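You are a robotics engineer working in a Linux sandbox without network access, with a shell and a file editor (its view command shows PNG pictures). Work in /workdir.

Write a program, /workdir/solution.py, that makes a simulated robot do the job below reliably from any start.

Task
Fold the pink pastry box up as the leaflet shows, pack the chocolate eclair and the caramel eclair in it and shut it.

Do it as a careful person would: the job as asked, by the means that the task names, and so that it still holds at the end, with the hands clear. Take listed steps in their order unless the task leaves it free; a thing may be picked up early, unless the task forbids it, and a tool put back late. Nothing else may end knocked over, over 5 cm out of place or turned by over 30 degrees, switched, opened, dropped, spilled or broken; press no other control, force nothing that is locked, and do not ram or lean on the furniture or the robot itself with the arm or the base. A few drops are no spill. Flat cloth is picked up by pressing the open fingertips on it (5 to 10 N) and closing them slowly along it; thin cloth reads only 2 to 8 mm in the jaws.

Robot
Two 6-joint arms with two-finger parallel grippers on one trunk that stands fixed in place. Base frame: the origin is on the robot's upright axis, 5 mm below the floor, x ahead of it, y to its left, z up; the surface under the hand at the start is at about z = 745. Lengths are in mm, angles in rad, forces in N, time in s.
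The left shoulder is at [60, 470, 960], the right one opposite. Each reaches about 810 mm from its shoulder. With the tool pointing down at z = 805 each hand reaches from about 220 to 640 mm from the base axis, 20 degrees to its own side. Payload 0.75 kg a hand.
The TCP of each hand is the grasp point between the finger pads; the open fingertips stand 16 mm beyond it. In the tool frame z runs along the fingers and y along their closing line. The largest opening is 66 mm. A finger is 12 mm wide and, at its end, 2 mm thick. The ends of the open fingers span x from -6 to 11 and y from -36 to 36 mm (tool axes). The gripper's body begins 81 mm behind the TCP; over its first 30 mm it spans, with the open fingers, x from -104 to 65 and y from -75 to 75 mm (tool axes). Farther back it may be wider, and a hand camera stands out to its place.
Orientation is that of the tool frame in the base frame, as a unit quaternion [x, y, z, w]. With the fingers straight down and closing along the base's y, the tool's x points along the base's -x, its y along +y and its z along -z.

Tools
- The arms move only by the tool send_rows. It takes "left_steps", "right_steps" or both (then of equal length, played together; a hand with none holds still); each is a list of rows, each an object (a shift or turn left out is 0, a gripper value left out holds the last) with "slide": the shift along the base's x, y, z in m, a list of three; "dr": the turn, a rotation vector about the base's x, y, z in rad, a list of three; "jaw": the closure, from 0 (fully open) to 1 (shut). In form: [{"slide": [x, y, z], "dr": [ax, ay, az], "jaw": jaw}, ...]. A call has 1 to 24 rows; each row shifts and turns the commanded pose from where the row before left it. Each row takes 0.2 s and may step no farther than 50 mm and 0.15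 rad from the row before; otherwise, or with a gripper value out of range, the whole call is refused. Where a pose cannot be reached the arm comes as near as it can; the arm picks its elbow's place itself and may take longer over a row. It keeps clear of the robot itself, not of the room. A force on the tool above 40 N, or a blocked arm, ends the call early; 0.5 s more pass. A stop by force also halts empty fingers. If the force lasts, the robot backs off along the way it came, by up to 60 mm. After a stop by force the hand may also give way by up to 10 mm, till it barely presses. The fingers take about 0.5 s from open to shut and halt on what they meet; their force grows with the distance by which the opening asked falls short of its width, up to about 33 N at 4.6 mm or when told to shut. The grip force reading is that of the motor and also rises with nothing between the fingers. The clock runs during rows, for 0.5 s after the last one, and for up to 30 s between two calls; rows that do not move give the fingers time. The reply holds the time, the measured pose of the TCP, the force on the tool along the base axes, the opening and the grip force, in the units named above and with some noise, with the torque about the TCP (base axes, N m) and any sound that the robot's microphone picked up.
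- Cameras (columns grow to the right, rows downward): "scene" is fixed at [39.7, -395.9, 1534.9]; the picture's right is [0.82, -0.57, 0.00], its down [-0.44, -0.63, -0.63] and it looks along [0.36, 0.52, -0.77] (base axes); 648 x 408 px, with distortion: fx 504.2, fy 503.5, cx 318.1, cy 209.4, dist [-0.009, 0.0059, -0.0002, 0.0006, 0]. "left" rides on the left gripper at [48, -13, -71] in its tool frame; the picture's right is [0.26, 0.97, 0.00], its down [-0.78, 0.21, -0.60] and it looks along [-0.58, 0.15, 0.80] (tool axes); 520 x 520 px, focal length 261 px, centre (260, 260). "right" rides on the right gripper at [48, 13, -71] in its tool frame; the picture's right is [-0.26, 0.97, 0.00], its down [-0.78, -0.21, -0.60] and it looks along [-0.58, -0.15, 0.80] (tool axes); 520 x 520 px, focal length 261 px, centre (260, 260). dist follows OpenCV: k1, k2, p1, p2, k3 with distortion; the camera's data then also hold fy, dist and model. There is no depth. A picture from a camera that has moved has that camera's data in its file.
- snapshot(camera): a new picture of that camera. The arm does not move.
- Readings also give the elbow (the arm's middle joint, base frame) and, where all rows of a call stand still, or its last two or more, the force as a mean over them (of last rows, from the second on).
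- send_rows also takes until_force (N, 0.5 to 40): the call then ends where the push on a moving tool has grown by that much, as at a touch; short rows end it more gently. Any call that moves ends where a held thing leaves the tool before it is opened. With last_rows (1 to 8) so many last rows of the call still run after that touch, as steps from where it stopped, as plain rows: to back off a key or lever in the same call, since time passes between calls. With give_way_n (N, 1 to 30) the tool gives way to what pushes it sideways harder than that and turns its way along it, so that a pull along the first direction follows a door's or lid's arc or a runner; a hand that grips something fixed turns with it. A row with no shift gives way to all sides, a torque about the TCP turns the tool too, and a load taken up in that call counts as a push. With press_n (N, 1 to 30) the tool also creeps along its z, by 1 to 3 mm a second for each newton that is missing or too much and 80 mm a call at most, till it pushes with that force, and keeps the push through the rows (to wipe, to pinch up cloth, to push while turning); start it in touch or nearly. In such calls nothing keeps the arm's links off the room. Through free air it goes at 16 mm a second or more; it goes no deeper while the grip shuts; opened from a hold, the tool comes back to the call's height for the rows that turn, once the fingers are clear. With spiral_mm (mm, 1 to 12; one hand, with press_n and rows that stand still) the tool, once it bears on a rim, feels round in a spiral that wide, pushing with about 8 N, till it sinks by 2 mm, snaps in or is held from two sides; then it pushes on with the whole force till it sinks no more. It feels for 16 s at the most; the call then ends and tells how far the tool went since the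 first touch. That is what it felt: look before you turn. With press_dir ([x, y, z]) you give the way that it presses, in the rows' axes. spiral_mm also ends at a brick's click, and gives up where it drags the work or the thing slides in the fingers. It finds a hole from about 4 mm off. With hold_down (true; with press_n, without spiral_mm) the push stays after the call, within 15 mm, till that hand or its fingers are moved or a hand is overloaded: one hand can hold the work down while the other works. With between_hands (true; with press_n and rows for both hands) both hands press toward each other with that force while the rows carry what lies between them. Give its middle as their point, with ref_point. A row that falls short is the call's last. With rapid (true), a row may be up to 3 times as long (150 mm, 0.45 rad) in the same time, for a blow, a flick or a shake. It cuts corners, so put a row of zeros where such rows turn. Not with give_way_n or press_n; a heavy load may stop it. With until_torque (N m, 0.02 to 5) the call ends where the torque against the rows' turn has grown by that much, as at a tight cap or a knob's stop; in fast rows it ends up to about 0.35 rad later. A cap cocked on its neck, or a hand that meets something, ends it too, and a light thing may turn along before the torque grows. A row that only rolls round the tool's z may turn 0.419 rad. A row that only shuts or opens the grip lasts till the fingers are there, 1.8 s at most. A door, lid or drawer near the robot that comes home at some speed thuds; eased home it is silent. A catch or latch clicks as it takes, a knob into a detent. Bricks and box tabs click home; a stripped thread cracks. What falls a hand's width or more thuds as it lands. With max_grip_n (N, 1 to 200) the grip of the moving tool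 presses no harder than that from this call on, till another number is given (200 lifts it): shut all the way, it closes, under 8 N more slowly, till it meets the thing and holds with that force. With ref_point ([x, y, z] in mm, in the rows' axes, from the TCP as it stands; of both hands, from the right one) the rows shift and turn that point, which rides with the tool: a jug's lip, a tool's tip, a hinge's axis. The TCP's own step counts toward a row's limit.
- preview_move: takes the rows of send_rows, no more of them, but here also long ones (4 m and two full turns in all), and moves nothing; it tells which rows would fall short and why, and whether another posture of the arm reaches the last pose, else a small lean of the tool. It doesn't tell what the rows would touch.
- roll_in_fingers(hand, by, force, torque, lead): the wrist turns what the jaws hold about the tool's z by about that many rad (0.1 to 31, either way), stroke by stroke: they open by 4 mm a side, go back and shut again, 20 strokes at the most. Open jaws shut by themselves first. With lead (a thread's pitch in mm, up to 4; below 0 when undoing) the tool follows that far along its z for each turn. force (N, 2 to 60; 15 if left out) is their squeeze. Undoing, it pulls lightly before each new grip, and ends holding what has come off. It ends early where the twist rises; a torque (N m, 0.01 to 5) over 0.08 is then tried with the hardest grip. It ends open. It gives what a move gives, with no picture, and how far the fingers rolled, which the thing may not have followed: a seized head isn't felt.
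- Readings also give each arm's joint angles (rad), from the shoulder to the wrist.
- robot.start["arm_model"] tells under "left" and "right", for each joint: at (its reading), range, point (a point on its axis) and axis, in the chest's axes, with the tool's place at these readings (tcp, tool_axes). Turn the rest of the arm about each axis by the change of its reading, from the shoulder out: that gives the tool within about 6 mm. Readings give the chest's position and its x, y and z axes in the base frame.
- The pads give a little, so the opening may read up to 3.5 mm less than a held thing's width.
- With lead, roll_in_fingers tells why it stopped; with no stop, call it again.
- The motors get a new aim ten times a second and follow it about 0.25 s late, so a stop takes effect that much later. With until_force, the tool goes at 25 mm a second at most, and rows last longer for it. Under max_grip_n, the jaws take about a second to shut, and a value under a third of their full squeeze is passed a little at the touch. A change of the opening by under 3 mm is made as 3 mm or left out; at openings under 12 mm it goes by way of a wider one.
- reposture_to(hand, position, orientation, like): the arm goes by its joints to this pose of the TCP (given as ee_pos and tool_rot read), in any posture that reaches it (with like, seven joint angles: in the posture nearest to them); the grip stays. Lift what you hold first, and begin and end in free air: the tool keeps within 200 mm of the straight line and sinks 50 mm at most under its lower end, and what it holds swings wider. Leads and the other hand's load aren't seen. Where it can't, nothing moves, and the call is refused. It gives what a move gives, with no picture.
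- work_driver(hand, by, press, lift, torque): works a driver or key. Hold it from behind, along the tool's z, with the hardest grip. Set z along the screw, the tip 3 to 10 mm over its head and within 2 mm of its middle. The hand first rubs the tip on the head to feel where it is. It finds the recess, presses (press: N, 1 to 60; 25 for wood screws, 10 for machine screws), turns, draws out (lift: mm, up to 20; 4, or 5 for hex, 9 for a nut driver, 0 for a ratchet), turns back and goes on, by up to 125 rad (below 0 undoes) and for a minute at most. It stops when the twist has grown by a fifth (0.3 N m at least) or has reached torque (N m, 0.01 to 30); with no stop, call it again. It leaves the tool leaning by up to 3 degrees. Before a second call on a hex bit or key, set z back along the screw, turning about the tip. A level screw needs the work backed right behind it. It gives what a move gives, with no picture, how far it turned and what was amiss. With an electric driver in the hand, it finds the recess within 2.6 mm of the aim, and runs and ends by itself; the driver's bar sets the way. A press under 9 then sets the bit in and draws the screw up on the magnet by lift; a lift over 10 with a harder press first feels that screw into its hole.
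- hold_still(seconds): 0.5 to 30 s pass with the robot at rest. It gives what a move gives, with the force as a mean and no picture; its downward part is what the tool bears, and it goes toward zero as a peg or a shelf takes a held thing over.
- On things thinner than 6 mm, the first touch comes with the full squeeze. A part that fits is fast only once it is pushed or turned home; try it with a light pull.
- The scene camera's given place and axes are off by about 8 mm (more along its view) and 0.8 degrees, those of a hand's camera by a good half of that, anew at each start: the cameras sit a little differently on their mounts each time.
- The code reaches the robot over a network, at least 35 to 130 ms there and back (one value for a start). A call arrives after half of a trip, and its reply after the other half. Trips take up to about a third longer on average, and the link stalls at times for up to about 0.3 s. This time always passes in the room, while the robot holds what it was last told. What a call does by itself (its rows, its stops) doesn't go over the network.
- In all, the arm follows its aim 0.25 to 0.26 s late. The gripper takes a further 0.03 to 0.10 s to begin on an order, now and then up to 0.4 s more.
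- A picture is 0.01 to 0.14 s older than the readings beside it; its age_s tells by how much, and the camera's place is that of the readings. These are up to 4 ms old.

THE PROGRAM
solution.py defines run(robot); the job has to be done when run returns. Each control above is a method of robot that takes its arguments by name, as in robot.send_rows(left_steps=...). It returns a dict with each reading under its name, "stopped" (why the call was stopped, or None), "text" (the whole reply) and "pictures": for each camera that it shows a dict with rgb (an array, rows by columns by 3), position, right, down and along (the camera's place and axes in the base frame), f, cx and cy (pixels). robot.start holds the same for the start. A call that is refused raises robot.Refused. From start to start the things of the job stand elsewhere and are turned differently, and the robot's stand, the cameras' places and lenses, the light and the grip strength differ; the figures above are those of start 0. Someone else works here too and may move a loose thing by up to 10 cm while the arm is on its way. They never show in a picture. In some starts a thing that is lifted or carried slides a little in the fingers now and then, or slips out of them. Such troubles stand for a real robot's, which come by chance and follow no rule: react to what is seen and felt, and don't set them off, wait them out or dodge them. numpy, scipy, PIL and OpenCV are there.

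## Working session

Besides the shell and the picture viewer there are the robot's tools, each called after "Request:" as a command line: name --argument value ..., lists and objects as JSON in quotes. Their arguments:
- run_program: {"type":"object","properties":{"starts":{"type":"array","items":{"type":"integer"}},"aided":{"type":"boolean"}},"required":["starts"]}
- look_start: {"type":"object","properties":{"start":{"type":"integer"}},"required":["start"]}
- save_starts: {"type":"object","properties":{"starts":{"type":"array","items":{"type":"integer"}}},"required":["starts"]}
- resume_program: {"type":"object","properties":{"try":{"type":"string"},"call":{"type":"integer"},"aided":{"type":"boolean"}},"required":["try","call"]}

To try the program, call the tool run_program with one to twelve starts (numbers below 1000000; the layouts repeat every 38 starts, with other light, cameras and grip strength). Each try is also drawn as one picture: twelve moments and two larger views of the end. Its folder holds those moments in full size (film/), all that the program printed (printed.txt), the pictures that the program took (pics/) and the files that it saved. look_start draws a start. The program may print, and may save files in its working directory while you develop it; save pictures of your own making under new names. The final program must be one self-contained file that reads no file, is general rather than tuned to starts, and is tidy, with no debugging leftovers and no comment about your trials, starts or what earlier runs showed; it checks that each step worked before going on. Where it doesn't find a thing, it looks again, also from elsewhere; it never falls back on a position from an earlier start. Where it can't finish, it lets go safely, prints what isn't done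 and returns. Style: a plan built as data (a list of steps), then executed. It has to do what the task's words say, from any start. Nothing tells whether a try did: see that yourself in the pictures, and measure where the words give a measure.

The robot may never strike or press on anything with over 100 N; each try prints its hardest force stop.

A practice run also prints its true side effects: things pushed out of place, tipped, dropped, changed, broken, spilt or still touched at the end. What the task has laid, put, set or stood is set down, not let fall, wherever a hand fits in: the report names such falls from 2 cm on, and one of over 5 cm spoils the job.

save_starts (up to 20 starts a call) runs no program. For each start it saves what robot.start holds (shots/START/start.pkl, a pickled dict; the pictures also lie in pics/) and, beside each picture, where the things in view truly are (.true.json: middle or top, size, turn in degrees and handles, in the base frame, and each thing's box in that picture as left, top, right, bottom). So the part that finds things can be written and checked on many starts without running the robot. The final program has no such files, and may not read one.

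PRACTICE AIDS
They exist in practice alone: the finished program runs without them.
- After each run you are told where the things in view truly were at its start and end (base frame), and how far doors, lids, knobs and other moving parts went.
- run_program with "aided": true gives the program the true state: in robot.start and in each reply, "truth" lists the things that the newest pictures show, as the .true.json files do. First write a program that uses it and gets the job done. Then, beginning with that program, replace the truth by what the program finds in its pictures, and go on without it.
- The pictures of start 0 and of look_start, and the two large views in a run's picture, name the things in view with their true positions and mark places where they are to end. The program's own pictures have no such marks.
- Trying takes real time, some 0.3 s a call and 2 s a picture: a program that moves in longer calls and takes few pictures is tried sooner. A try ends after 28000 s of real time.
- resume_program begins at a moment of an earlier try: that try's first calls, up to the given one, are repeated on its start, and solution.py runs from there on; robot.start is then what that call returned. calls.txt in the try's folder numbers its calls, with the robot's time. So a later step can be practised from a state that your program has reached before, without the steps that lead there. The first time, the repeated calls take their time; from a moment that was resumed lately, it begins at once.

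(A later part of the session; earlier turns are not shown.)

```bash
cd /workdir && cat src/c_rig.py dev.py
```

```text
# ---------------------------------------------------------------- motion

LEVERS = vec(500, 500, 450, 200, 220, 120)
WEIGHTS = vec(1, 1, 1, 100, 100, 100)
GIVE = 0.3
DETOURS = vec((0, 0, 50), (0, 0, 120), (0, 70, 20), (-40, 70, 90), (-40, 150, 60), (0, 120, 200))


class Failure(Exception):
    """A step could not be done."""


def ramp(values, count):
    """So many even steps through a list of vectors, leaving out the first."""
    at = np.linspace(0, len(values) - 1, count + 1)[1:]
    return np.column_stack([np.interp(at, range(len(values)), column) for column in np.transpose(values)])


class Rig:
    """Moves the fingertips of both hands along true poses, making up for the joints' friction."""

    def __init__(self, robot):
        self.robot = robot
        self.reply = robot.start
        self.arms = {hand: Arm(hand) for hand in HANDS}
        self.aim = {hand: self.joints(hand) for hand in HANDS}
        self.command = {hand: forward(hand, self.aim[hand]) for hand in HANDS}
        self.drag = {hand: np.zeros(6) for hand in HANDS}
        self.force = {hand: np.zeros(3) for hand in HANDS}
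        self.adrift = set(HANDS)
        self.sounds = []

    def note(self, reply):
        self.reply = reply
        self.sounds += [str(value) for key, value in reply.items() if "sound" in key or "heard" in key]

    def joints(self, hand):
        listed = np.delete(self.reply[hand + "_joint angles"], 2)
        read = pose(self.reply[hand + "_ee_pos"], Rotation.from_quat(self.reply[hand + "_tool_rot"]).as_matrix())
        points, axes = joint_lines(hand, listed)
        weights = vec(1, 1, 1, 100, 100, 100)
        J = np.hstack([np.cross(axes, read[:3, 3] - points), axes]).T * weights[:, None]
        miss = difference(read, forward(hand, listed)) * weights
        return listed + np.linalg.solve(J.T @ J + 900 * np.eye(6), J.T @ miss)

    def tip(self, hand):
        return self.arms[hand].tip(self.joints(hand))

    def goal(self, hand):
        return self.arms[hand].tip(self.aim[hand])

    def gap(self, hand):
        return self.reply[hand + "_finger_gap"]

    def resting_command(self, hand):
        q = self.joints(hand)
        return forward(hand, q - 0.75 * self.arms[hand].sag * weight_torques(hand, q))

    def anchor(self, hand):
        """Gives the arm an absolute command, so that the rows that follow start from a known pose."""
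        q, T = self.joints(hand), self.resting_command(hand)
        self.note(self.robot.reposture_to(hand=hand, position=T[:3, 3].tolist(), like=np.insert(q, 2, 0).tolist(),
                                          orientation=Rotation.from_matrix(T[:3, :3]).as_quat().tolist()))
        self.aim[hand], self.command[hand], self.drag[hand] = q, T, np.zeros(6)
        self.adrift.discard(hand)

    def row(self, hand, q, force):
        arm = self.arms[hand]
        J = jacobian(hand, q) * WEIGHTS[:, None]
        loaded = q + SOFTNESS * (force @ J[:3]) / 1000
        change = q - self.aim[hand] + np.linalg.solve(J.T @ J + 25 * np.eye(6), GIVE * (force - self.force[hand]) @ J[:3])
        if self.force[hand][2] == force[2] < -5 and np.abs(q - self.aim[hand]).max() < 1e-4:
            change[1] = 0
        self.drag[hand], self.force[hand] = np.clip(self.drag[hand] + change / 0.001, -1, 1), force
        weight = weight_torques(hand, q)
        T = forward(hand, loaded + (arm.friction + LOAD_FRICTION * np.abs(weight)) * self.drag[hand] - arm.sag * weight + arm.bias)
        step = difference(T, self.command[hand])
        step /= max(1, np.linalg.norm(step[:3]) / 49, np.linalg.norm(step[3:]) / 0.148)
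        old = self.command[hand]
        self.aim[hand], self.command[hand] = q, pose(old[:3, 3] + step[:3], rot(step[3:]) @ old[:3, :3])
        return {"slide": (step[:3] / 1000).tolist(), "dr": step[3:].tolist()}

    def play(self, paths, gaps=None, forces=None, **options):
        """Plays one joint vector a row for each hand; gaps holds each hand's opening, one for all rows or one a row."""
        count = max(len(path) for path in paths.values())
        paths = {hand: paths.get(hand, [self.aim[hand]]) for hand in HANDS}
        pushes = {hand: ramp([self.force[hand], *np.atleast_2d((forces or {}).get(hand, self.force[hand]))], count) for hand in HANDS}
        first = 0
        while first < count:
            steps = {}
            for hand, path in paths.items():
                rows = steps[hand + "_steps"] = []
                for i in range(first, min(first + 24, count)):
                    rows.append(self.row(hand, path[min(i, len(path) - 1)], pushes[hand][i]))
                    if gaps and gaps.get(hand) is not None:
                        gap = np.atleast_1d(gaps[hand])
                        rows[-1]["jaw"] = float(np.clip(1 - gap[min(i, len(gap) - 1)] / OPEN, 0, 1))
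            self.note(self.robot.send_rows(**steps, **options))
            first += self.rows_done()

    def rows_done(self):
        """How many rows of the last call count as played. Card that slips out of the jaws doesn't end a move."""
        why = self.reply["stopped"]
        if why:
            self.command = {hand: self.resting_command(hand) for hand in HANDS}
            self.adrift = set(HANDS)
            row = re.search(r"row (\d+)", why)
            if "left the tool" in why and row:
                return max(1, int(row.group(1)))
            self.aim = {hand: self.joints(hand) for hand in HANDS}
            raise Failure(why)
        if any("out of reach" in key for key in self.reply):
            raise Failure("a move fell short")
        return 24

    def line(self, hand, poses, speed, count=None):
        """Joint vectors along straight lines through the poses, at a speed in mm a second."""
        poses = [self.goal(hand)] + list(poses)
        lengths = [difference(b, a) for a, b in zip(poses, poses[1:])]
        turn = min(0.12, 0.04 + speed / 1000)
        marks = np.cumsum([0] + [max(np.linalg.norm(d[:3]) / (0.2 * speed), np.linalg.norm(d[3:]) / turn, 1e-6) for d in lengths])
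        path = []
        for s in np.linspace(0, marks[-1], (count or int(np.ceil(marks[-1]))) + 1)[1:]:
            k = min(np.searchsorted(marks, s), len(marks) - 1)
            T = blend(poses[k - 1], poses[k], (s - marks[k - 1]) / (marks[k] - marks[k - 1]))
            q, miss = self.arms[hand].follow(T, path[-1] if path else self.aim[hand])
            path.append(q)
            if np.linalg.norm(miss[:3]) > 2 or np.linalg.norm(miss[3:]) > 0.3:
                raise Failure(f"the {hand} hand cannot reach {T[:3, 3].round()}")
        return path

    def move(self, targets, speed=100, gaps=None, forces=None, rows=1):
        """Moves each hand through its poses; they start and arrive together."""
        count = max(rows, *(len(self.line(hand, poses, speed)) for hand, poses in targets.items()))
        self.play({hand: self.line(hand, poses, speed, count) for hand, poses in targets.items()}, gaps, forces)

    def swing(self, hand, postures, gap):
        """Moves an arm by its joints through the given joint vectors."""
        path = [self.aim[hand]]
        for q in postures:
            poses = [forward(hand, p) for p in np.linspace(path[-1], q, 13)]
            steps = np.array([difference(b, a) for a, b in zip(poses, poses[1:])]) * 12
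            count = max(1, np.linalg.norm(steps[:, :3], axis=1).max() / 30, np.linalg.norm(steps[:, 3:], axis=1).max() / 0.135,
                        np.abs(q - path[-1]).max() / 0.2)
            path += [*np.linspace(path[-1], q, int(np.ceil(count)) + 1)[1:], q]
        self.play({hand: path[1:]}, {hand: gap})

    def wait(self, rows=2, gaps=None, **options):
        self.play({hand: [self.aim[hand]] * rows for hand in (gaps or HANDS)}, gaps, **options)

    def clearance(self, hand, q, gap, obstacles, table):
        """How far a hand and its forearm stay from obstacle points, from the table and from the robot's stand."""
        parts = hand_parts(hand, self.arms[hand].tip(q), gap)
        own = points_of(parts)
        elbow, wrist, _ = links(hand, q)
        along = np.clip((obstacles - elbow) @ (wrist - elbow) / FOREARM**2, 0, 1)
        forearm = np.linalg.norm(obstacles - elbow - along[:, None] * (wrist - elbow), axis=1).min() - 35
        return min(distance_to(parts, obstacles).min(), forearm, STAND.distance(own).min(), own[:, 2].min() - table)

    def travel(self, hand, tip, gap, obstacles, table, wrist=0):
        """Takes a hand to a pose by the shortest clear way through a few raised or withdrawn postures."""
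        if hand in self.adrift:
            self.anchor(hand)
        arm, other, start = self.arms[hand], OTHER[hand], self.aim[hand]
        ends = arm.postures(tip)
        if not ends:
            raise Failure(f"the {hand} hand cannot reach {tip[:3, 3].round()}")
        end = min(ends, key=lambda q: (q[4] * wrist < 0, q[3]**2 + 0.5 * q[5]**2))
        obstacles = np.vstack([obstacles, points_of(hand_parts(other, self.goal(other), self.gap(other)))])
        widest = max(gap, self.gap(hand))
        tight = [(arm.tip(q)[:3, 3], self.clearance(hand, q, widest, obstacles, table)) for q in (start, end)]

        def free(a, b):
            for q in np.linspace(a, b, 3 + int(np.abs((b - a) * LEVERS).max() / 12))[1:]:
                needed = min(15, *(room - 1.5 + 0.1 * np.linalg.norm(arm.tip(q)[:3, 3] - p) for p, room in tight))
                if self.clearance(hand, q, widest, obstacles, table) < needed:
                    return False
            return True

        nodes = [start, end]
        for q in np.linspace(start, end, 3):
            T = arm.tip(q)
            for shift in [-50 * T[:3, 2], *(DETOURS * (1, SIDE[hand], 1))]:
                nodes.append(np.clip(arm.follow(pose(shift) @ T, q)[0], JOINT_LOW + 0.04, JOINT_HIGH - 0.04))
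        apart = np.linalg.norm((np.array(nodes)[:, None] - nodes) * LEVERS, axis=2) + 30
        routes, reached = [(0, 0, [0])], set()
        while routes:
            _, length, route = heapq.heappop(routes)
            if route[-1] in reached or len(route) > 1 and not free(nodes[route[-2]], nodes[route[-1]]):
                continue
            if route[-1] == 1:
                return self.swing(hand, [nodes[i] for i in route[1:]], gap)
            reached.add(route[-1])
            for i in set(range(len(nodes))) - reached:
                heapq.heappush(routes, (length + apart[route[-1], i] + apart[i, 1], length + apart[route[-1], i], route + [i]))
        raise Failure(f"the {hand} hand finds no clear way to {tip[:3, 3].round()}")
# dev helpers: loads the source parts, adds truth printing
import glob,pickle,sys,os,time
for _f in sorted(glob.glob('/workdir/src/*.py')): exec(compile(open(_f).read(),_f,'exec'))
np.set_printoptions(suppress=True,linewidth=200,precision=2)
deg=np.radians
SHORT={'front wall':'F','back wall':'B','lid':'lid','tuck flap':'flap'}
for _n in('left','right'): SHORT.update({_n+' front ear':_n[0]+'fe',_n+' back ear':_n[0]+'be',_n+' outer wall':_n[0]+'o',_n+' wall top':_n[0]+'t',_n+' inner wall':_n[0]+'i',_n+' lid wing':_n[0]+'w'})
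def tangles(r): return {SHORT[t['name'][16:]]:t['now'] for t in r.get('truth') or [] if t['name'][16:] in SHORT}
def tbox(r):
    for t in r.get('truth') or []:
        if t['name']=='pink pastry box': return t
SEEN={}
class Dev:
    def __init__(s,robot,st=None):
        if st is None:
            ids=pickle.load(open('/workdir/ids.pkl','rb')); st=min(ids,key=lambda k:np.abs(ids[k]-np.r_[robot.start['left_ee_pos'],robot.start['right_ee_pos']]).sum())
        s.st=st
        sys.stdout=open('out.txt','w',buffering=1)
        s.rig=Rig(robot); cal=pickle.load(open('/workdir/cal.pkl','rb')); s.B=cal[st]; s.log=[]
        for h in HANDS: vars(s.rig.arms[h]).update(cal[st,h])
    def resume(s,run):
        g=s.rig; C=pickle.load(open(f'/workdir/runs/{run}/calls.pkl','rb')); c=min(C,key=lambda c:abs(c[0]['time_s']-g.reply.get('time_s',1e9)))
        g.adrift=set(); g.reply=c[0]; g.command,g.aim,g.drag=map(dict,c[1:4])
        for e in C:
            if e[0]['time_s']<=c[0]['time_s']: ANG.update(e[5] if len(e)>5 else tnames(e[0]))
        if len(c)>4: g.force=dict(c[4])
        if hasattr(g.robot,'T'): g.robot.T=dict(g.command); g.robot.q=dict(g.aim)
        s.rebox()
    def show(s,tag='',hands=HANDS):
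        g=s.rig; r=g.reply; o=f"{tag} t={r['time_s']:.0f}"
        for h in ([hands] if isinstance(hands,str) else hands):
            p=(inv(s.B)@g.tip(h))[:3,3]; e=p-(inv(s.B)@g.goal(h))[:3,3]
            o+=f" {h[0]}{p.round(1)} e{e.round(1)} F{(s.B[:3,:3].T@r[h+'_ft_force']).round(0)} g{g.gap(h):.0f}"
        b=tbox(r)
        if b:
            v=np.r_[b['centre'],b['yaw'],b['tilt']]
            if np.abs(v-SEEN.get('box',0)).max()>1.5: SEEN['box']=v; o+=f" box{apply(inv(s.B),b['centre']).round(0)} {b['yaw']:.0f}/{b['tilt']:.0f}"
        for k,v in sorted(tangles(r).items()):
            if abs(v-SEEN.get(k,0))>2: SEEN[k]=v; o+=f' {k}={v:.0f}'
        print(' '.join(o.split()).replace('. ',' ').replace('.]',']').replace('[ ','['),*g.sounds); g.sounds=[]
    def snap(s,*cams):
        for c in cams or ('scene',):
            r=s.rig.robot.snapshot(camera=c); s.log.append((c,r['pictures'][c],{k:v for k,v in s.rig.reply.items() if k!='pictures'},r.get('truth')))
    def save(s): pickle.dump(s.log,open('log.pkl','wb')); pickle.dump(CALLS,open('calls.pkl','wb'))
    def T(s,p,R): return s.B@pose(p,R)
    def go(s,h,P,R,speed=60,gap=None,tag=None,F=(0,0,0),rows=1,counter=.6):
        P=np.atleast_2d(P); Rs=R if isinstance(R,list) else [R]*len(P); g=s.rig
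        F=np.atleast_2d(F)@s.B[:3,:3].T; tg={h:[s.T(p,r) for p,r in zip(P,Rs)]}; fs={h:F}; o=OTHER[h]
        if g.force[o][2]<-8 and (np.abs(F[:,:2]).max()>0 or np.abs(g.force[o][:2]).max()>0):
            tg[o]=[g.goal(o)]; fs[o]=np.c_[-counter*F[:,:2],np.full(len(F),g.force[o][2])]
        g.move(tg,speed,{h:gap},fs,rows)
        if tag is not None: s.show(tag,h)
    def swing(s,h,p,R,gap=None,wrist=0):
        s.rig.travel(h,s.T(p,R),s.rig.gap(h) if gap is None else gap,box_points(s.B,ANG),s.B[2,3],wrist)
    def hold(s,h,x,y,R,P=16,z=None,gap=0,on=3):
        z=on-points_of(hand_parts(h,pose(R=R),gap)[:2])[:,2].min()
        s.swing(h,(x,y,z+15),R,gap); s.go(h,(x,y,z),R,40); s.go(h,(x,y,z),R,F=(0,0,-P),rows=3,tag='hold')
    def unhold(s,h,up=20):
        T=inv(s.B)@s.rig.goal(h); s.go(h,T[:3,3],T[:3,:3],rows=2); s.go(h,T[:3,3]+(0,0,up),T[:3,:3])
    def rebox(s):
        b=tbox(s.rig.reply)
        if b: s.B=pose([*b['centre'][:2],s.B[2,3]],rot_z(deg(b['yaw'])))
_play=Rig.play
def play(g,paths,gaps=None,forces=None,**kw):
    n=max(map(len,paths.values())); c=[]
    for i in sorted({*range(0,n,2),n-1}):
        P={}
        for h in HANDS:
            gp=np.atleast_1d(g.gap(h) if (gaps or {}).get(h) is None else gaps[h])
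            P[h]=hand_parts(h,g.arms[h].tip(paths[h][min(i,len(paths[h])-1)] if h in paths else g.aim[h]),gp[min(i,len(gp)-1)])
        body=np.vstack([points_of(P[h][2:]) for h in HANDS])
        c.append((hands_apart(*P.values()),STAND.distance(body).min(),body[:,2].min()-getattr(g,'ztab',735)))
    c=np.min(c,0)
    if c.min()<6: print('  CLEAR hands/stand/table',c.round(0))
    _play(g,paths,gaps,forces,**kw)
Rig.play=play
_note=Rig.note
CALLS=[]; ANG={}
def tnames(r): return {t['name'][16:].replace(' wall top',' top').replace(' wall','').replace('lid wing','wing').replace('tuck ',''):t['now'] for t in r.get('truth') or [] if t['name'][16:] in SHORT}
def note(g,r):
    _note(g,r); ANG.update(tnames(r)); CALLS.append(({k:v for k,v in r.items() if k not in('pictures','text')},dict(g.command),dict(g.aim),dict(g.drag),dict(g.force),dict(ANG)))
    for k,v in r.items():
        if not k.startswith(('left_','right_','chest')) and 'allow a turn' not in k and k not in('stopped','text','time_s','truth','pictures','arm_model'): print('  REPLY',k,':',v)
Rig.note=note
def tool(az,tilt,x):
    "fingers point along azimuth az (deg, box frame), tilted from the vertical; x = rough direction of the camera side"
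    return axes_from((np.cos(deg(az))*np.sin(deg(tilt)),np.sin(deg(az))*np.sin(deg(tilt)),-np.cos(deg(tilt))),x)

def fin(p,R,back,gap):
    "tip position that puts the finger lying toward `back` at p"
    y=R[:,1]*np.sign(R[:,1]@back); return np.asarray(p,float)-y*gap/2

FACE={n:p.points for n,p in PANELS.items()}
def boxclear(h,T,gap,angles,skip=(),fingers=True):
    P=hand_parts(h,T,gap)[0 if fingers else 2:]
    out={n:distance_to(P,apply(F,FACE[n])).min()-1.5 for n,F in folded(angles).items() if n not in skip}
    n=min(out,key=out.get); return round(float(out[n]),1),n
def otool(az,tilt,roll): return tool(az,max(tilt,1e-3),(-np.cos(deg(az)),-np.sin(deg(az)),-.3))@rot_z(deg(roll))

def snug(h,name,ang,xy,R,gap,side):
    "tip position with the finger `side` (0: both) at flat point xy of the panel, just touching its outer face"
    F=folded(ang)[name]; n=F[:3,2]; p=apply(F,(*xy,0))-R[:,1]*side*gap/2; card=apply(F,PANELS[name].points-(0,0,1.5))
    lo,hi=-3,40
    for _ in range(9):
        m=(lo+hi)/2; P=[x for x,sd in zip(hand_parts(h,pose(p-n*m,R),gap),(-1,1)) if side in(0,sd)]
        q=apply(inv(F),points_of(P)); q[:,2]=np.minimum(q[:,2],1.5)
        if min(distance_to(P,card).min(),PANELS[name].solid.distance(q).min())<0: lo=m
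        else: hi=m
    return p-n*hi,n
def sweep(d,h,name,keys,Ft,side=0,speed=40,step=10,split=3,extra=lambda a:{},Fx=0,skip=()):
    "keys: (angle, xy, R, gap)"
    out=[]
    for (a0,x0,R0,g0),(a1,x1,R1,g1) in zip(keys,keys[1:]):
        for t in np.linspace(0,1,1+int(np.ceil(abs(a1-a0)/step)))[1:]:
            a=a0+(a1-a0)*t; R=blend(pose(R=R0),pose(R=R1),t)[:3,:3]; gp=g0+(g1-g0)*t; ang={**ANG,name:a,**extra(a)}
            p,n=snug(h,name,ang,np.array(x0)*(1-t)+np.array(x1)*t,R,gp,side); out.append((a,p,R,gp,n*Ft+vec(Fx,0,0)))
            c=boxclear(h,pose(p,R),gp,ang,(name,*skip))
            if c[0]<1: print('  CLEAR box',round(a),c)
    for I in np.array_split(range(len(out)),split):
        A,P,Rs,G,F=zip(*[out[i] for i in I]); n=len(d.rig.line(h,[d.T(p,R) for p,R in zip(P,Rs)],speed))
        d.go(h,P,list(Rs),speed,np.interp(np.linspace(0,len(G)-1,n),range(len(G)),G),f'{name} {A[-1]:.0f}',F)
def here(d,h): T=inv(d.B)@d.rig.goal(h); return T[:3,3],T[:3,:3]
def rel(d,h,dp,**k): p,R=here(d,h); d.go(h,p+dp,R,**k)
def assume(d,**k):
    if hasattr(d.rig.robot,'T'): ANG.update({n.replace('_',' '):v for n,v in k.items()})
```

```bash
cd /workdir && cat prims.py
```

```text
import sys; sys.path.insert(0,'/workdir')
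from dev import *
Z=vec(0,0,1)
def pry(d,h,c,o,L,N,top,G=66,Ft=2.5,xd=(0,-1,0),side=0,tilt=12,again=False):
    "c: point on crease, o: outward direction"
    o=vec(*o,0); c=vec(*c,0); R=tool(np.degrees(np.arctan2(-o[1],-o[0])),tilt,xd); f=lambda r,z:fin(c+o*r+Z*z,R,o,G); side=np.zeros(3)+side
    if not again: d.swing(h,f(L+8,20),R,G)
    d.go(h,f(L+7,7),R)
    d.go(h,f(L+5,0),R,30,F=(0,0,-2)); z0=(inv(d.B)@d.rig.tip(h))[2,3]-f(0,0)[2]
    d.go(h,f(L,z0),R,10,F=-N*o-2*Z+side,tag=f'push z0={z0:.1f}')
    for A,v in((np.degrees(vec(2,4,6,8)/L),10),(np.arange(np.degrees(12/L),top+1,4),40)):
        if not len(A): break
        rad=[o*np.cos(a)+Z*np.sin(a) for a in deg(A)]; tan=[Z*np.cos(a)-o*np.sin(a) for a in deg(A)]
        d.go(h,[f(0,z0)+L*r for r in rad],R,v,F=[-N*r+Ft*t*min(1,.3+a/20)+side for r,t,a in zip(rad,tan,A)],tag=f'a{A[-1]:.0f}')
    d.go(h,f(L+8,1+L*rad[-1][2]*.6),R,30,rows=3,tag='off')
def slide(d,h,x,y,yaw,at=(-40,0),P=12):
    R=tool(0,10,(-1,0,0)); d.swing(h,(*at,40),R,66); d.snap(h); d.hold(h,*at,R,P,gap=66)
    d.B=pose((x,y,d.B[2,3]),rot_z(deg(yaw))); d.go(h,(*at,4),R,50,F=(0,0,-P),tag='slid'); d.unhold(h,40); d.show('',h); d.rebox()
def ear(d,h,e,top=150,wait=15):
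    s=-SIDE[h]; n=f'{h} {e} ear'; xy=(s*114,-84 if e=='front' else 84)
    R=tool(90+90*s,42,(s,.5,-1)) if e=='front' else tool(90+68*s,48,(0,1,0))
    p,nn=snug(h,n,{**ANG,n:-3},xy,R,0,0); d.swing(h,p-6*nn-30*R[:,2],R,0); d.go(h,p-6*nn,R)
    sweep(d,h,n,[(0,xy,R,0),(top,xy,R,0)],1.5,speed=60,step=15,split=2)
    d.rig.wait(wait)
    sweep(d,h,n,[(top,xy,R,0),(60,xy,R,0)],0,speed=80,step=15,split=1); assume(d,**{n:82})
    rel(d,h,-35*R[:,2],tag='out')
def pinch(d,h,x,z=32,P=7):
    s=-SIDE[h]; R=tool(90+90*s,45,(-s,0,1)); p=vec(s*x,-51.5,z)
    d.swing(h,p+(0,0,45),R,24); d.go(h,p,R); d.go(h,p,R,gap=0,rows=5); d.go(h,p,R,F=(0,0,-P),rows=2,tag='pinched')
def letgo(d,h):
    rel(d,h,(0,0,0),rows=1); rel(d,h,(0,0,0),gap=24,rows=3); rel(d,h,(0,0,45),tag='let go')
def nudge_back(d,h,to=97):
    s=-SIDE[h]; R=tool(90+90*s,60,(0,-1,0)); n=h+' wing'
    P=[apply(folded({**ANG,'back':a})[n],(s*105,168,-4)) for a in np.linspace(ANG['back']-8,to,6)]
    d.swing(h,P[0]-40*R[:,2],R,0); d.go(h,P[0],R); d.go(h,P[1:],R,tag='nudged'); d.go(h,P[3:5][::-1],R); assume(d,back=80); rel(d,h,-45*R[:,2],tag='out')
def side(d,h,y=-15):
    s=-SIDE[h]
    pry(d,h,(s*144,-24),(s,0),54.1,8,0,Ft=2.3)
    way=lambda *a,**k:sideway(d,h,y,*a,**k); y0=y; y=-24
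    way([(1,205,7,25,66,0,0)]); way([(1,203,0,25,66,0,-2)],speed=30); z0=(inv(d.B)@d.rig.tip(h))[2,3]-here(d,h)[0][2]
    way([(1,197.5,z0,25,66,-7,-1)],f'push z0={z0:.1f}',10)
    way([(1,197,z0+8,25,66,-7,1.5)],'z8',12); way([(1,195,20,34,66,-6,2),(1,187,38,50,66,-3,2)],'z38',30); way([(1,165,45,55,58,-2,1.5)],'in',30); y=y0
    def arc(a,t,G,f=38):
        a,b=deg(a),deg(a+f); return 1,83.2+62*np.cos(a)+20*np.cos(b)+2*np.sin(b),1.5+62*np.sin(a)+20*np.sin(b)-2*np.cos(b),t,G,-2*np.sin(b),2*np.cos(b)
    way([arc(a,55,50) for a in(30,)],'o30'); way([arc(a,55,50) for a in(45,60)],'o60'); way([arc(a,55,50) for a in(75,90)],'o90')
    way([(1,56,77,50,40,-1,-3)],'p65'); way([(1,50,77,35,0,-1,-2.5)],rows=3); way([(-1,44,77,10,0,-1,-2.5)],'p72'); way([(-1,44,77,10,60,-1,-2.5)],'opened',rows=6)
    for w in [(-1,40,60,10,60,0,-2.5),(-1,45,42,8,50,1,-2.5),(-1,56,27,4,35,1.5,-2),(-1,60,18,2,30,2,-1),(-1,63,15,2,24,2,-1)]: way([w],f'z{w[2]}')
    way([(-1,79,16,0,0,0,0)],'shut',rows=5); g=d.rig
    g.note(g.robot.send_rows(**{h+'_steps':[{'slide':[0,0,0],'dr':[0,0,0],'jaw':1}]*5},max_grip_n=9))
    rel(d,h,(0,0,-2),F=(0,0,-16),rows=4,tag='down16'); rel(d,h,(0,0,-3),F=(0,0,-18),rows=6,tag='down18'); rel(d,h,(0,0,2),rows=2)
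    g.wait(4,{h:30},max_grip_n=200); d.show('open',h); rel(d,h,(0,-15,65),tag='up'); assume(d,**{h+' inner':90,h+' top':90,h+' outer':90})
    R=here(d,h)[1]; d.go(h,(s*78,-5,75),R,gap=0,rows=4); d.go(h,(s*78,-5,62),R,30); d.go(h,(s*78,-5,60),R,F=(0,0,-8),rows=2,tag='ridge8'); rel(d,h,(0,0,0),rows=2); rel(d,h,(0,-10,30),tag='up')
def sideway(d,h,y,W,tag=None,speed=50,rows=1):
    s=-SIDE[h]
    Rs=[rot((deg(np.interp(u,[90,150],[22,0])),0,0))@tool(90+90*s,t,(0,-1,0)) for f,u,z,t,G,*_ in W]; P=[fin((s*u,y,z),R,(f*s,0,0),G) for (f,u,z,t,G,*_),R in zip(W,Rs)]
    n=max(rows,len(d.rig.line(h,[d.T(p,R) for p,R in zip(P,Rs)],speed))); G=ramp([[d.rig.gap(h)]]+[[w[4]] for w in W],n)[:,0]
    d.go(h,P,Rs,speed,G,tag,[(s*w[5],0,w[6]) for w in W],rows=n)
def back(d,place):
    g=d.rig; L,Rt='left','right'; n='left wing'
    d.swing(L,(-140,160,60),tool(0,12,(0,-1,0)),66)
    d.hold(Rt,45,155,tool(150,42,(1,-1,0))); d.rebox(); d.snap(L)
    pry(d,L,(-71.9,165),(-1,0),45.8,9,45,Ft=3); assume(d,left_wing=22)
    G=40; R0=tool(0,50,(0,-1,0)); sd=np.sign(R0[2,1]); f=lambda p,R:np.array(p)+R[:,1]*sd*G/2
    d.swing(L,f((-135,165,22),R0),R0,G,-1)
    d.unhold(Rt); d.hold(Rt,60,-22,tool(140,50,(1,-1,0))); d.rebox()
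    d.go(L,[f((-125,165,7),R0),f((-92,165,5),R0)],R0,tag='under')
    grip=pose((-85,168,1.5),tool(0,90,(0,-1,0)))
    def on(W,**k):
        T=[folded({'back':a,n:w})[n]@grip for a,w in W]; d.go(L,[t[:3,3] for t in T],[t[:3,:3] for t in T],**k)
    on([(0,45)],gap=np.linspace(G,0,7)[1:],rows=6,tag='pinch')
    on([(a,np.interp(a,[0,110],[45,-12])) for a in np.arange(10,121,10)],tag='b120')
    d.unhold(Rt,10); R=tool(205,38,(0,-1,0)); d.go(Rt,[(150,-10,40),(190,10,80)],[here(d,Rt)[1],R],120)
    on([(130,-12),(140,-12)],F=(0,0,-2),tag='b142'); assume(d,back=135,lid=10); d.rebox()
    at=lambda a,off:apply(folded({'back':a})['back'],(20,98,-off))
    d.go(Rt,[(120,30,110),at(135,25)],R,120); d.go(Rt,at(136,3),R,tag='over')
    Bm=d.B[:3,:3]
    g.move({Rt:[d.T(at(a,3),R) for a in(143,149,155)],L:[d.B@folded({'back':a,'lid':l,n:w})[n]@grip for a,l,w in((143,-5,-12),(149,-25,-10),(155,-48,-4))]},40,forces={Rt:vec((0,-4,-8),(0,-4,-12),(0,-4,-13))@Bm.T,L:vec(0,0,0)})
    g.wait(24); d.snap('scene',Rt); g.wait(1); d.show('held')
    g.move({Rt:[d.T(at(a,3),R) for a in(145,135)],L:[d.B@folded({'back':a,'lid':l})[n]@grip for a,l in((145,-30),(135,-24))]},40,forces={Rt:vec(0,-2,-3)@Bm.T,L:vec(0,0,0)})
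    g.move({Rt:[d.T(at(a,4),tool(az,t,(0,-1,0))) for a,az,t in((120,210,45),(100,210,55))],L:[d.B@folded({'back':a,'lid':l})[n]@grip for a,l in((120,-24),(100,-24))]},60,forces={Rt:vec(0,0,0),L:vec(0,0,0)}); d.show('eased')
    rel(d,Rt,(150,30,20),speed=120,tag='out')
    d.B=pose((*place[:2],d.B[2,3]),rot_z(deg(place[2]))); T=folded({'back':90,'lid':-22,n:5})[n]@grip; d.go(L,T[:3,3],T[:3,:3],tag='carried')
    rel(d,L,(0,0,0),gap=40,rows=4,tag='open'); rel(d,L,(-55,0,0),tag='out'); assume(d,back=88,lid=-22,left_wing=10,left_back_ear=-20,right_back_ear=-20); d.snap('scene'); g.wait(1); d.rebox(); d.show('rest')
def front(d):
    g=d.rig; L,Rt='left','right'
    d.hold(Rt,30,-15,otool(170,41,-90),P=16); d.rebox()
    pry(d,L,(-80,-72),(-1,0),47.3,7,46,Ft=1.5,side=(0,1,0)); assume(d,left_front_ear=18); d.rebox()
    G=40; R0=tool(0,55,(0,-1,0)); sd=np.sign(R0[2,1]); f=lambda p,R,G=G:np.array(p)+R[:,1]*sd*G/2
    d.go(L,f((-140,-88,20),R0),R0,100,gap=G)
    d.go(L,[f((-132,-88,6),R0),f((-92,-88,5),R0)],R0,tag='under')
    d.go(L,[f((-84,-88,7),R0),f((-66,-88,9),R0)],R0,30,F=(2,0,3),tag='in')
    A=np.arange(20,91,10); Rs=[tool(0,np.interp(a,[10,90],[55,45]),(0,-1,0))@rot_z(-deg(np.interp(a,[10,90],[0,90]))) for a in A]
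    d.go(L,[f((-62,-51.5-r*np.cos(a)-1.5*np.sin(a),1.5+r*np.sin(a)-1.5*np.cos(a)),R) for a,R,r in zip(deg(A),Rs,np.interp(A,[20,90],[38,33]))],Rs,50,F=[(0,4*np.sin(a),4*np.cos(a)) for a in deg(A)],tag=f'f{A[-1]}')
    d.go(L,(-62,-51.5,34.5),Rs[-1],gap=np.linspace(G,0,7)[1:],rows=6,F=[(0,4,0),(0,4,0),(0,0,0)],tag='pinch')
    rel(d,L,(0,0,0),F=(0,0,-6),rows=3,tag='press'); assume(d,front=88)
    d.unhold(Rt,30); d.rebox()

def trace(d,tracks,speed=60,tag=None,rows=1):
    "tracks: hand -> [(pose in box frame, gap, force)]"
    g=d.rig; K={h:[(g.goal(h),getattr(g,'opening',{}).get(h,g.gap(h)),g.force[h])]+[(d.B@k[0],k[1],d.B[:3,:3]@vec(*(k[2] if len(k)>2 else (0,0,0)))) for k in ks] for h,ks in tracks.items()}
    turn=min(.12,.04+speed/1000)
    dur=np.max([[max(np.linalg.norm(difference(b[0],a[0])[:3])/.2/speed,np.linalg.norm(difference(b[0],a[0])[3:])/turn,abs(b[1]-a[1])/10,np.linalg.norm(b[2]-a[2])/5,1e-3) for a,b in zip(ks,ks[1:])] for ks in K.values()],0)
    marks=np.r_[0,np.cumsum(dur)]; n=max(rows,int(np.ceil(marks[-1]))); at=np.interp(np.linspace(0,marks[-1],n+1)[1:],marks,range(len(marks)))
    paths,gaps,F={},{},{}
    for h,ks in K.items():
        q=g.aim[h]; paths[h]=[]
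        for a in at:
            i=min(int(a),len(ks)-2); q,m=g.arms[h].follow(blend(ks[i][0],ks[i+1][0],a-i),q); paths[h].append(q)
            if np.linalg.norm(m[:3])>2 or np.linalg.norm(m[3:])>.3: raise Failure(f'{h} reach {q} {m}')
        gaps[h]=np.interp(at,range(len(ks)),[k[1] for k in ks]); F[h]=np.column_stack([np.interp(at,range(len(ks)),[k[2][j] for k in ks]) for j in range(3)])
    g.play(paths,gaps,F)
    if tag: d.show(tag,list(tracks))
LID=-10
def lidgrip(h,x,n=3,rear=0,lid=LID):
    s=-SIDE[h]; a=deg(68); return folded({'back':90,'lid':lid})['lid']@pose((s*x,163,(n+rear)/2),axes_from((-s*np.sin(a),-np.cos(a),0),(0,1,0)))
def to(d,h,T,gap,wrist=0): d.swing(h,T[:3,3],T[:3,:3],gap,wrist)
def holdlid(d,h):
    l=ANG['lid']; to(d,h,lidgrip(h,135,lid=l),36); trace(d,{h:[(lidgrip(h,50,lid=l),36),(lidgrip(h,50,lid=l),0),(lidgrip(h,50),0,(0,0,-2))]},tag='lid held'); assume(d,lid=LID)
def carry(d,h,x,y,yaw):
    T=inv(d.B)@d.rig.goal(h); trace(d,{h:[(T,0)]}); d.B=pose((x,y,d.B[2,3]),rot_z(deg(yaw))); trace(d,{h:[(T,0),(T,0,(0,0,-2))]},tag='carried'); d.rebox()
def twist(d,h,name,xy,z,x,top,wrist=0,wait=15):
    grip=pose((*xy,1.5),axes_from((*z,0),(*x,0))); A0=dict(ANG); a0=A0.get(name,0)
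    at=lambda a:folded({**A0,name:a})[name]@grip
    to(d,h,at(a0)@pose((0,0,-45)),30,wrist); trace(d,{h:[(at(a0),30),(at(a0),0)]},tag='grip')
    trace(d,{h:[(at(a),0) for a in np.linspace(10,top,12)]},80,name); d.rig.wait(wait); r=.56*top
    trace(d,{h:[(at(a),0) for a in np.linspace(top,r,6)]+[(at(r),20)]},80); assume(d,**{name:r}); trace(d,{h:[(at(r)@pose((0,0,-40)),20)]},tag='out')
def squeeze(d,h):
    u=33; l=ANG['lid']; rear=lambda x:np.interp(x,[45,60],[2,13]); key=lambda x,n,f=0:(lidgrip(h,x,n,-rear(x),l),n+rear(x),(SIDE[h]*f,0,0))
    arc=lambda w,f=3:key(73.5+u*np.cos(deg(w))+1.5*np.sin(deg(w)),1.5+u*np.sin(deg(w))-1.5*np.cos(deg(w)),f)
    to(d,h,lidgrip(h,115,38,-10,l),48); trace(d,{h:[key(95,36)]}); trace(d,{h:[arc(w) for w in(70,85,100,115)]},40,'w115')
    trace(d,{h:[arc(130),arc(145,2),arc(160,0),(lidgrip(h,41,lid=l),0)]},40,'shut'); d.rig.wait(10); assume(d,**{h+' wing':172})
def unsqueeze(d,h):
    u=35; l=ANG['lid']; key=lambda x,n:(lidgrip(h,x,n,-3,l),n+3)
    trace(d,{h:[key(43,15),key(50,30),key(65,42),key(105,45)]},50,'released'); assume(d,**{h+' wing':99})
def straddle(h,lid,f,u,R,x=0):
    ang={**ANG,'lid':lid,'flap':f}; sd=-np.sign(R[1,1]); F=folded(ang)['lid']; card=apply(F,PANELS['lid'].points)
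    p0=snug(h,'flap',ang,(x,206.1+u),R,0,sd)[0]
    for G in np.arange(66,5,-1.):
        p=p0-R[:,1]*sd*G/2; P=[x for x,s in zip(hand_parts(h,pose(p,R),G),(-1,1)) if s!=sd]
        if min(distance_to(P,card).min()-1.5,PANELS['lid'].solid.distance(apply(inv(F),points_of(P))).min())<0: break
    return pose(p,R),G
def flaps(d):
    g=d.rig; L,Rt='left','right'; a=deg(25)
    holdlid(d,Rt); carry(d,Rt,352,0,-90)
    twist(d,L,'left wing',(-105,174),(np.sin(a),-np.cos(a)),(-1,0),128,1); d.rebox(); squeeze(d,L)
    trace(d,{Rt:[(inv(d.B)@g.goal(Rt),30),(lidgrip(Rt,135),30)]},tag='R off'); d.rebox()
    twist(d,Rt,'right wing',(105,174),(-np.sin(a),-np.cos(a)),(1,0),128,1); d.rebox(); squeeze(d,Rt); unsqueeze(d,Rt); carry(d,L,378,0,-90)
    twist(d,Rt,'flap',(25,242),(-np.cos(1.1),-np.sin(1.1)),(0,-1),110,1); d.rebox()
def shut(d):
    g=d.rig; L,h='left','right'; s=-SIDE[h]; el=deg(38); lidF=lambda l:folded({'back':90,'lid':l})['lid']
    def grip(f,u,phi,G=66):
        "hand in the lid frame; front finger on the flap; phi = direction of the tool seen along the crease"
        z=vec(-s*np.cos(el),-np.sin(el)*np.cos(deg(phi)),np.sin(el)*np.sin(deg(phi))); R=axes_from(z,(-s,0,0)); sd=np.sign(R[2,1])
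        return pose(snug(h,'flap',{'flap':f},(5*s,206.1+u),R,G,sd)[0],R)
    G=45; l=ANG['lid']; end=grip(114,35,36,G); print('rear',apply(end,[(0,G/2,0),(0,-G/2,0)]),boxclear(h,end,G,{'flap':114,'right wing':97},('flap',)))
    to(d,h,lidF(l)@grip(35,42,5,54),54); trace(d,{h:[(lidF(l)@grip(f,36,p,54),54,(0,0,-F)) for f,p,F in((55,5,0),(70,10,2),(85,18,2.5),(100,28,2.5))]},40,'f100')
    held=inv(lidF(l))@inv(d.B)@g.goal(L); trace(d,{h:[(lidF(a)@grip(100,36,28,54),54,(0,0,-2)) for a in(-4,5)],L:[(lidF(a)@held,0) for a in(-4,5)]},40,'l5'); ANG['lid']=5
    unsqueeze(d,L); d.go(L,(-140,-20,135),tool(10,62,(0,0,1)),gap=66)
    for a in(15,30,45,55,62,70):
        trace(d,{h:[(lidF(b)@end,G,(0,0,-2.5)) for b in(a-6,a)]},50,f'l{a}')
        if a in(55,70): d.snap(L,'scene')
        if np.linalg.norm(difference(g.tip(h),g.goal(h))[:3])>10: return
    if ANG['lid']<55 and not hasattr(g.robot,'T'): return
    rel(d,h,(0,-3,50),tag='up'); assume(d,lid=70,flap=100)
    R=tool(180,35,(-1,0,1)); d.go(h,(0,-30,115),R,gap=0,rows=4)
    for z in(85,70,60): d.go(h,(0,-30,z),R,30,F=(0,0,-4),tag=f'z{z}')
    rel(d,h,(0,0,0),F=(0,0,-12),rows=5,tag='press'); g.wait(15); rel(d,h,(0,0,0),rows=2); rel(d,h,(0,0,50),tag='up'); g.wait(20); d.show('later')
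def grip_limit(d,h,n,gap): d.rig.note(d.rig.robot.send_rows(**{h+'_steps':[{'jaw':1-gap/66}]},max_grip_n=n))
def thing(d,n): return next((t for c in CALLS[::-1]+[(d.rig.reply,)] for t in c[0].get('truth') or [] if t['name']==n),dict(centre=[471,-304,750],yaw=80,tilt=0))
def pack(d,name,y,lean,up):
    h='right'; g=d.rig; e=thing(d,name); yaw=wrap(2*deg(e['yaw']+150))/2-deg(150); E=inv(d.B)@pose([*e['centre'][:2],d.B[2,3]+4+9],rot_z(yaw)@axes_from((0,0,-1),(1,0,0)))
    to(d,h,pose((0,0,60))@E,60); d.snap(h); trace(d,{h:[(E,56)]},tag='down'); grip_limit(d,h,4,0); g.wait(3); d.show('grip',h); print(g.reply[h+'_grip_force'])
    def mv(P,sp,tag): g.move({h:[d.B@T for T in P]},sp); d.show(tag,h)
    mv([pose((0,0,90))@E],80,'lifted'); d.snap(h)
    T=pose((0,y,3+9+up),rot((deg(lean),0,0))@axes_from((0,0,-1),(1,0,0))); W=[T@pose((0,0,-z)) for z in(75,20,0)]
    mv([pose((60,0,30))@W[0],W[0]],120,'over'); mv(W[1:2],50,'in'); mv(W[2:],25,'set'); w=g.gap(h)
    grip_limit(d,h,4,w+5); g.wait(3); d.show('open',h); mv(W[1::-1],50,'out'); grip_limit(d,h,200,66); d.snap(h); g.wait(1); d.rebox()
    for n in('chocolate eclair','caramel eclair'): e=thing(d,n); print(n,apply(inv(d.B),e['centre']),e['yaw'],e['tilt'])
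```

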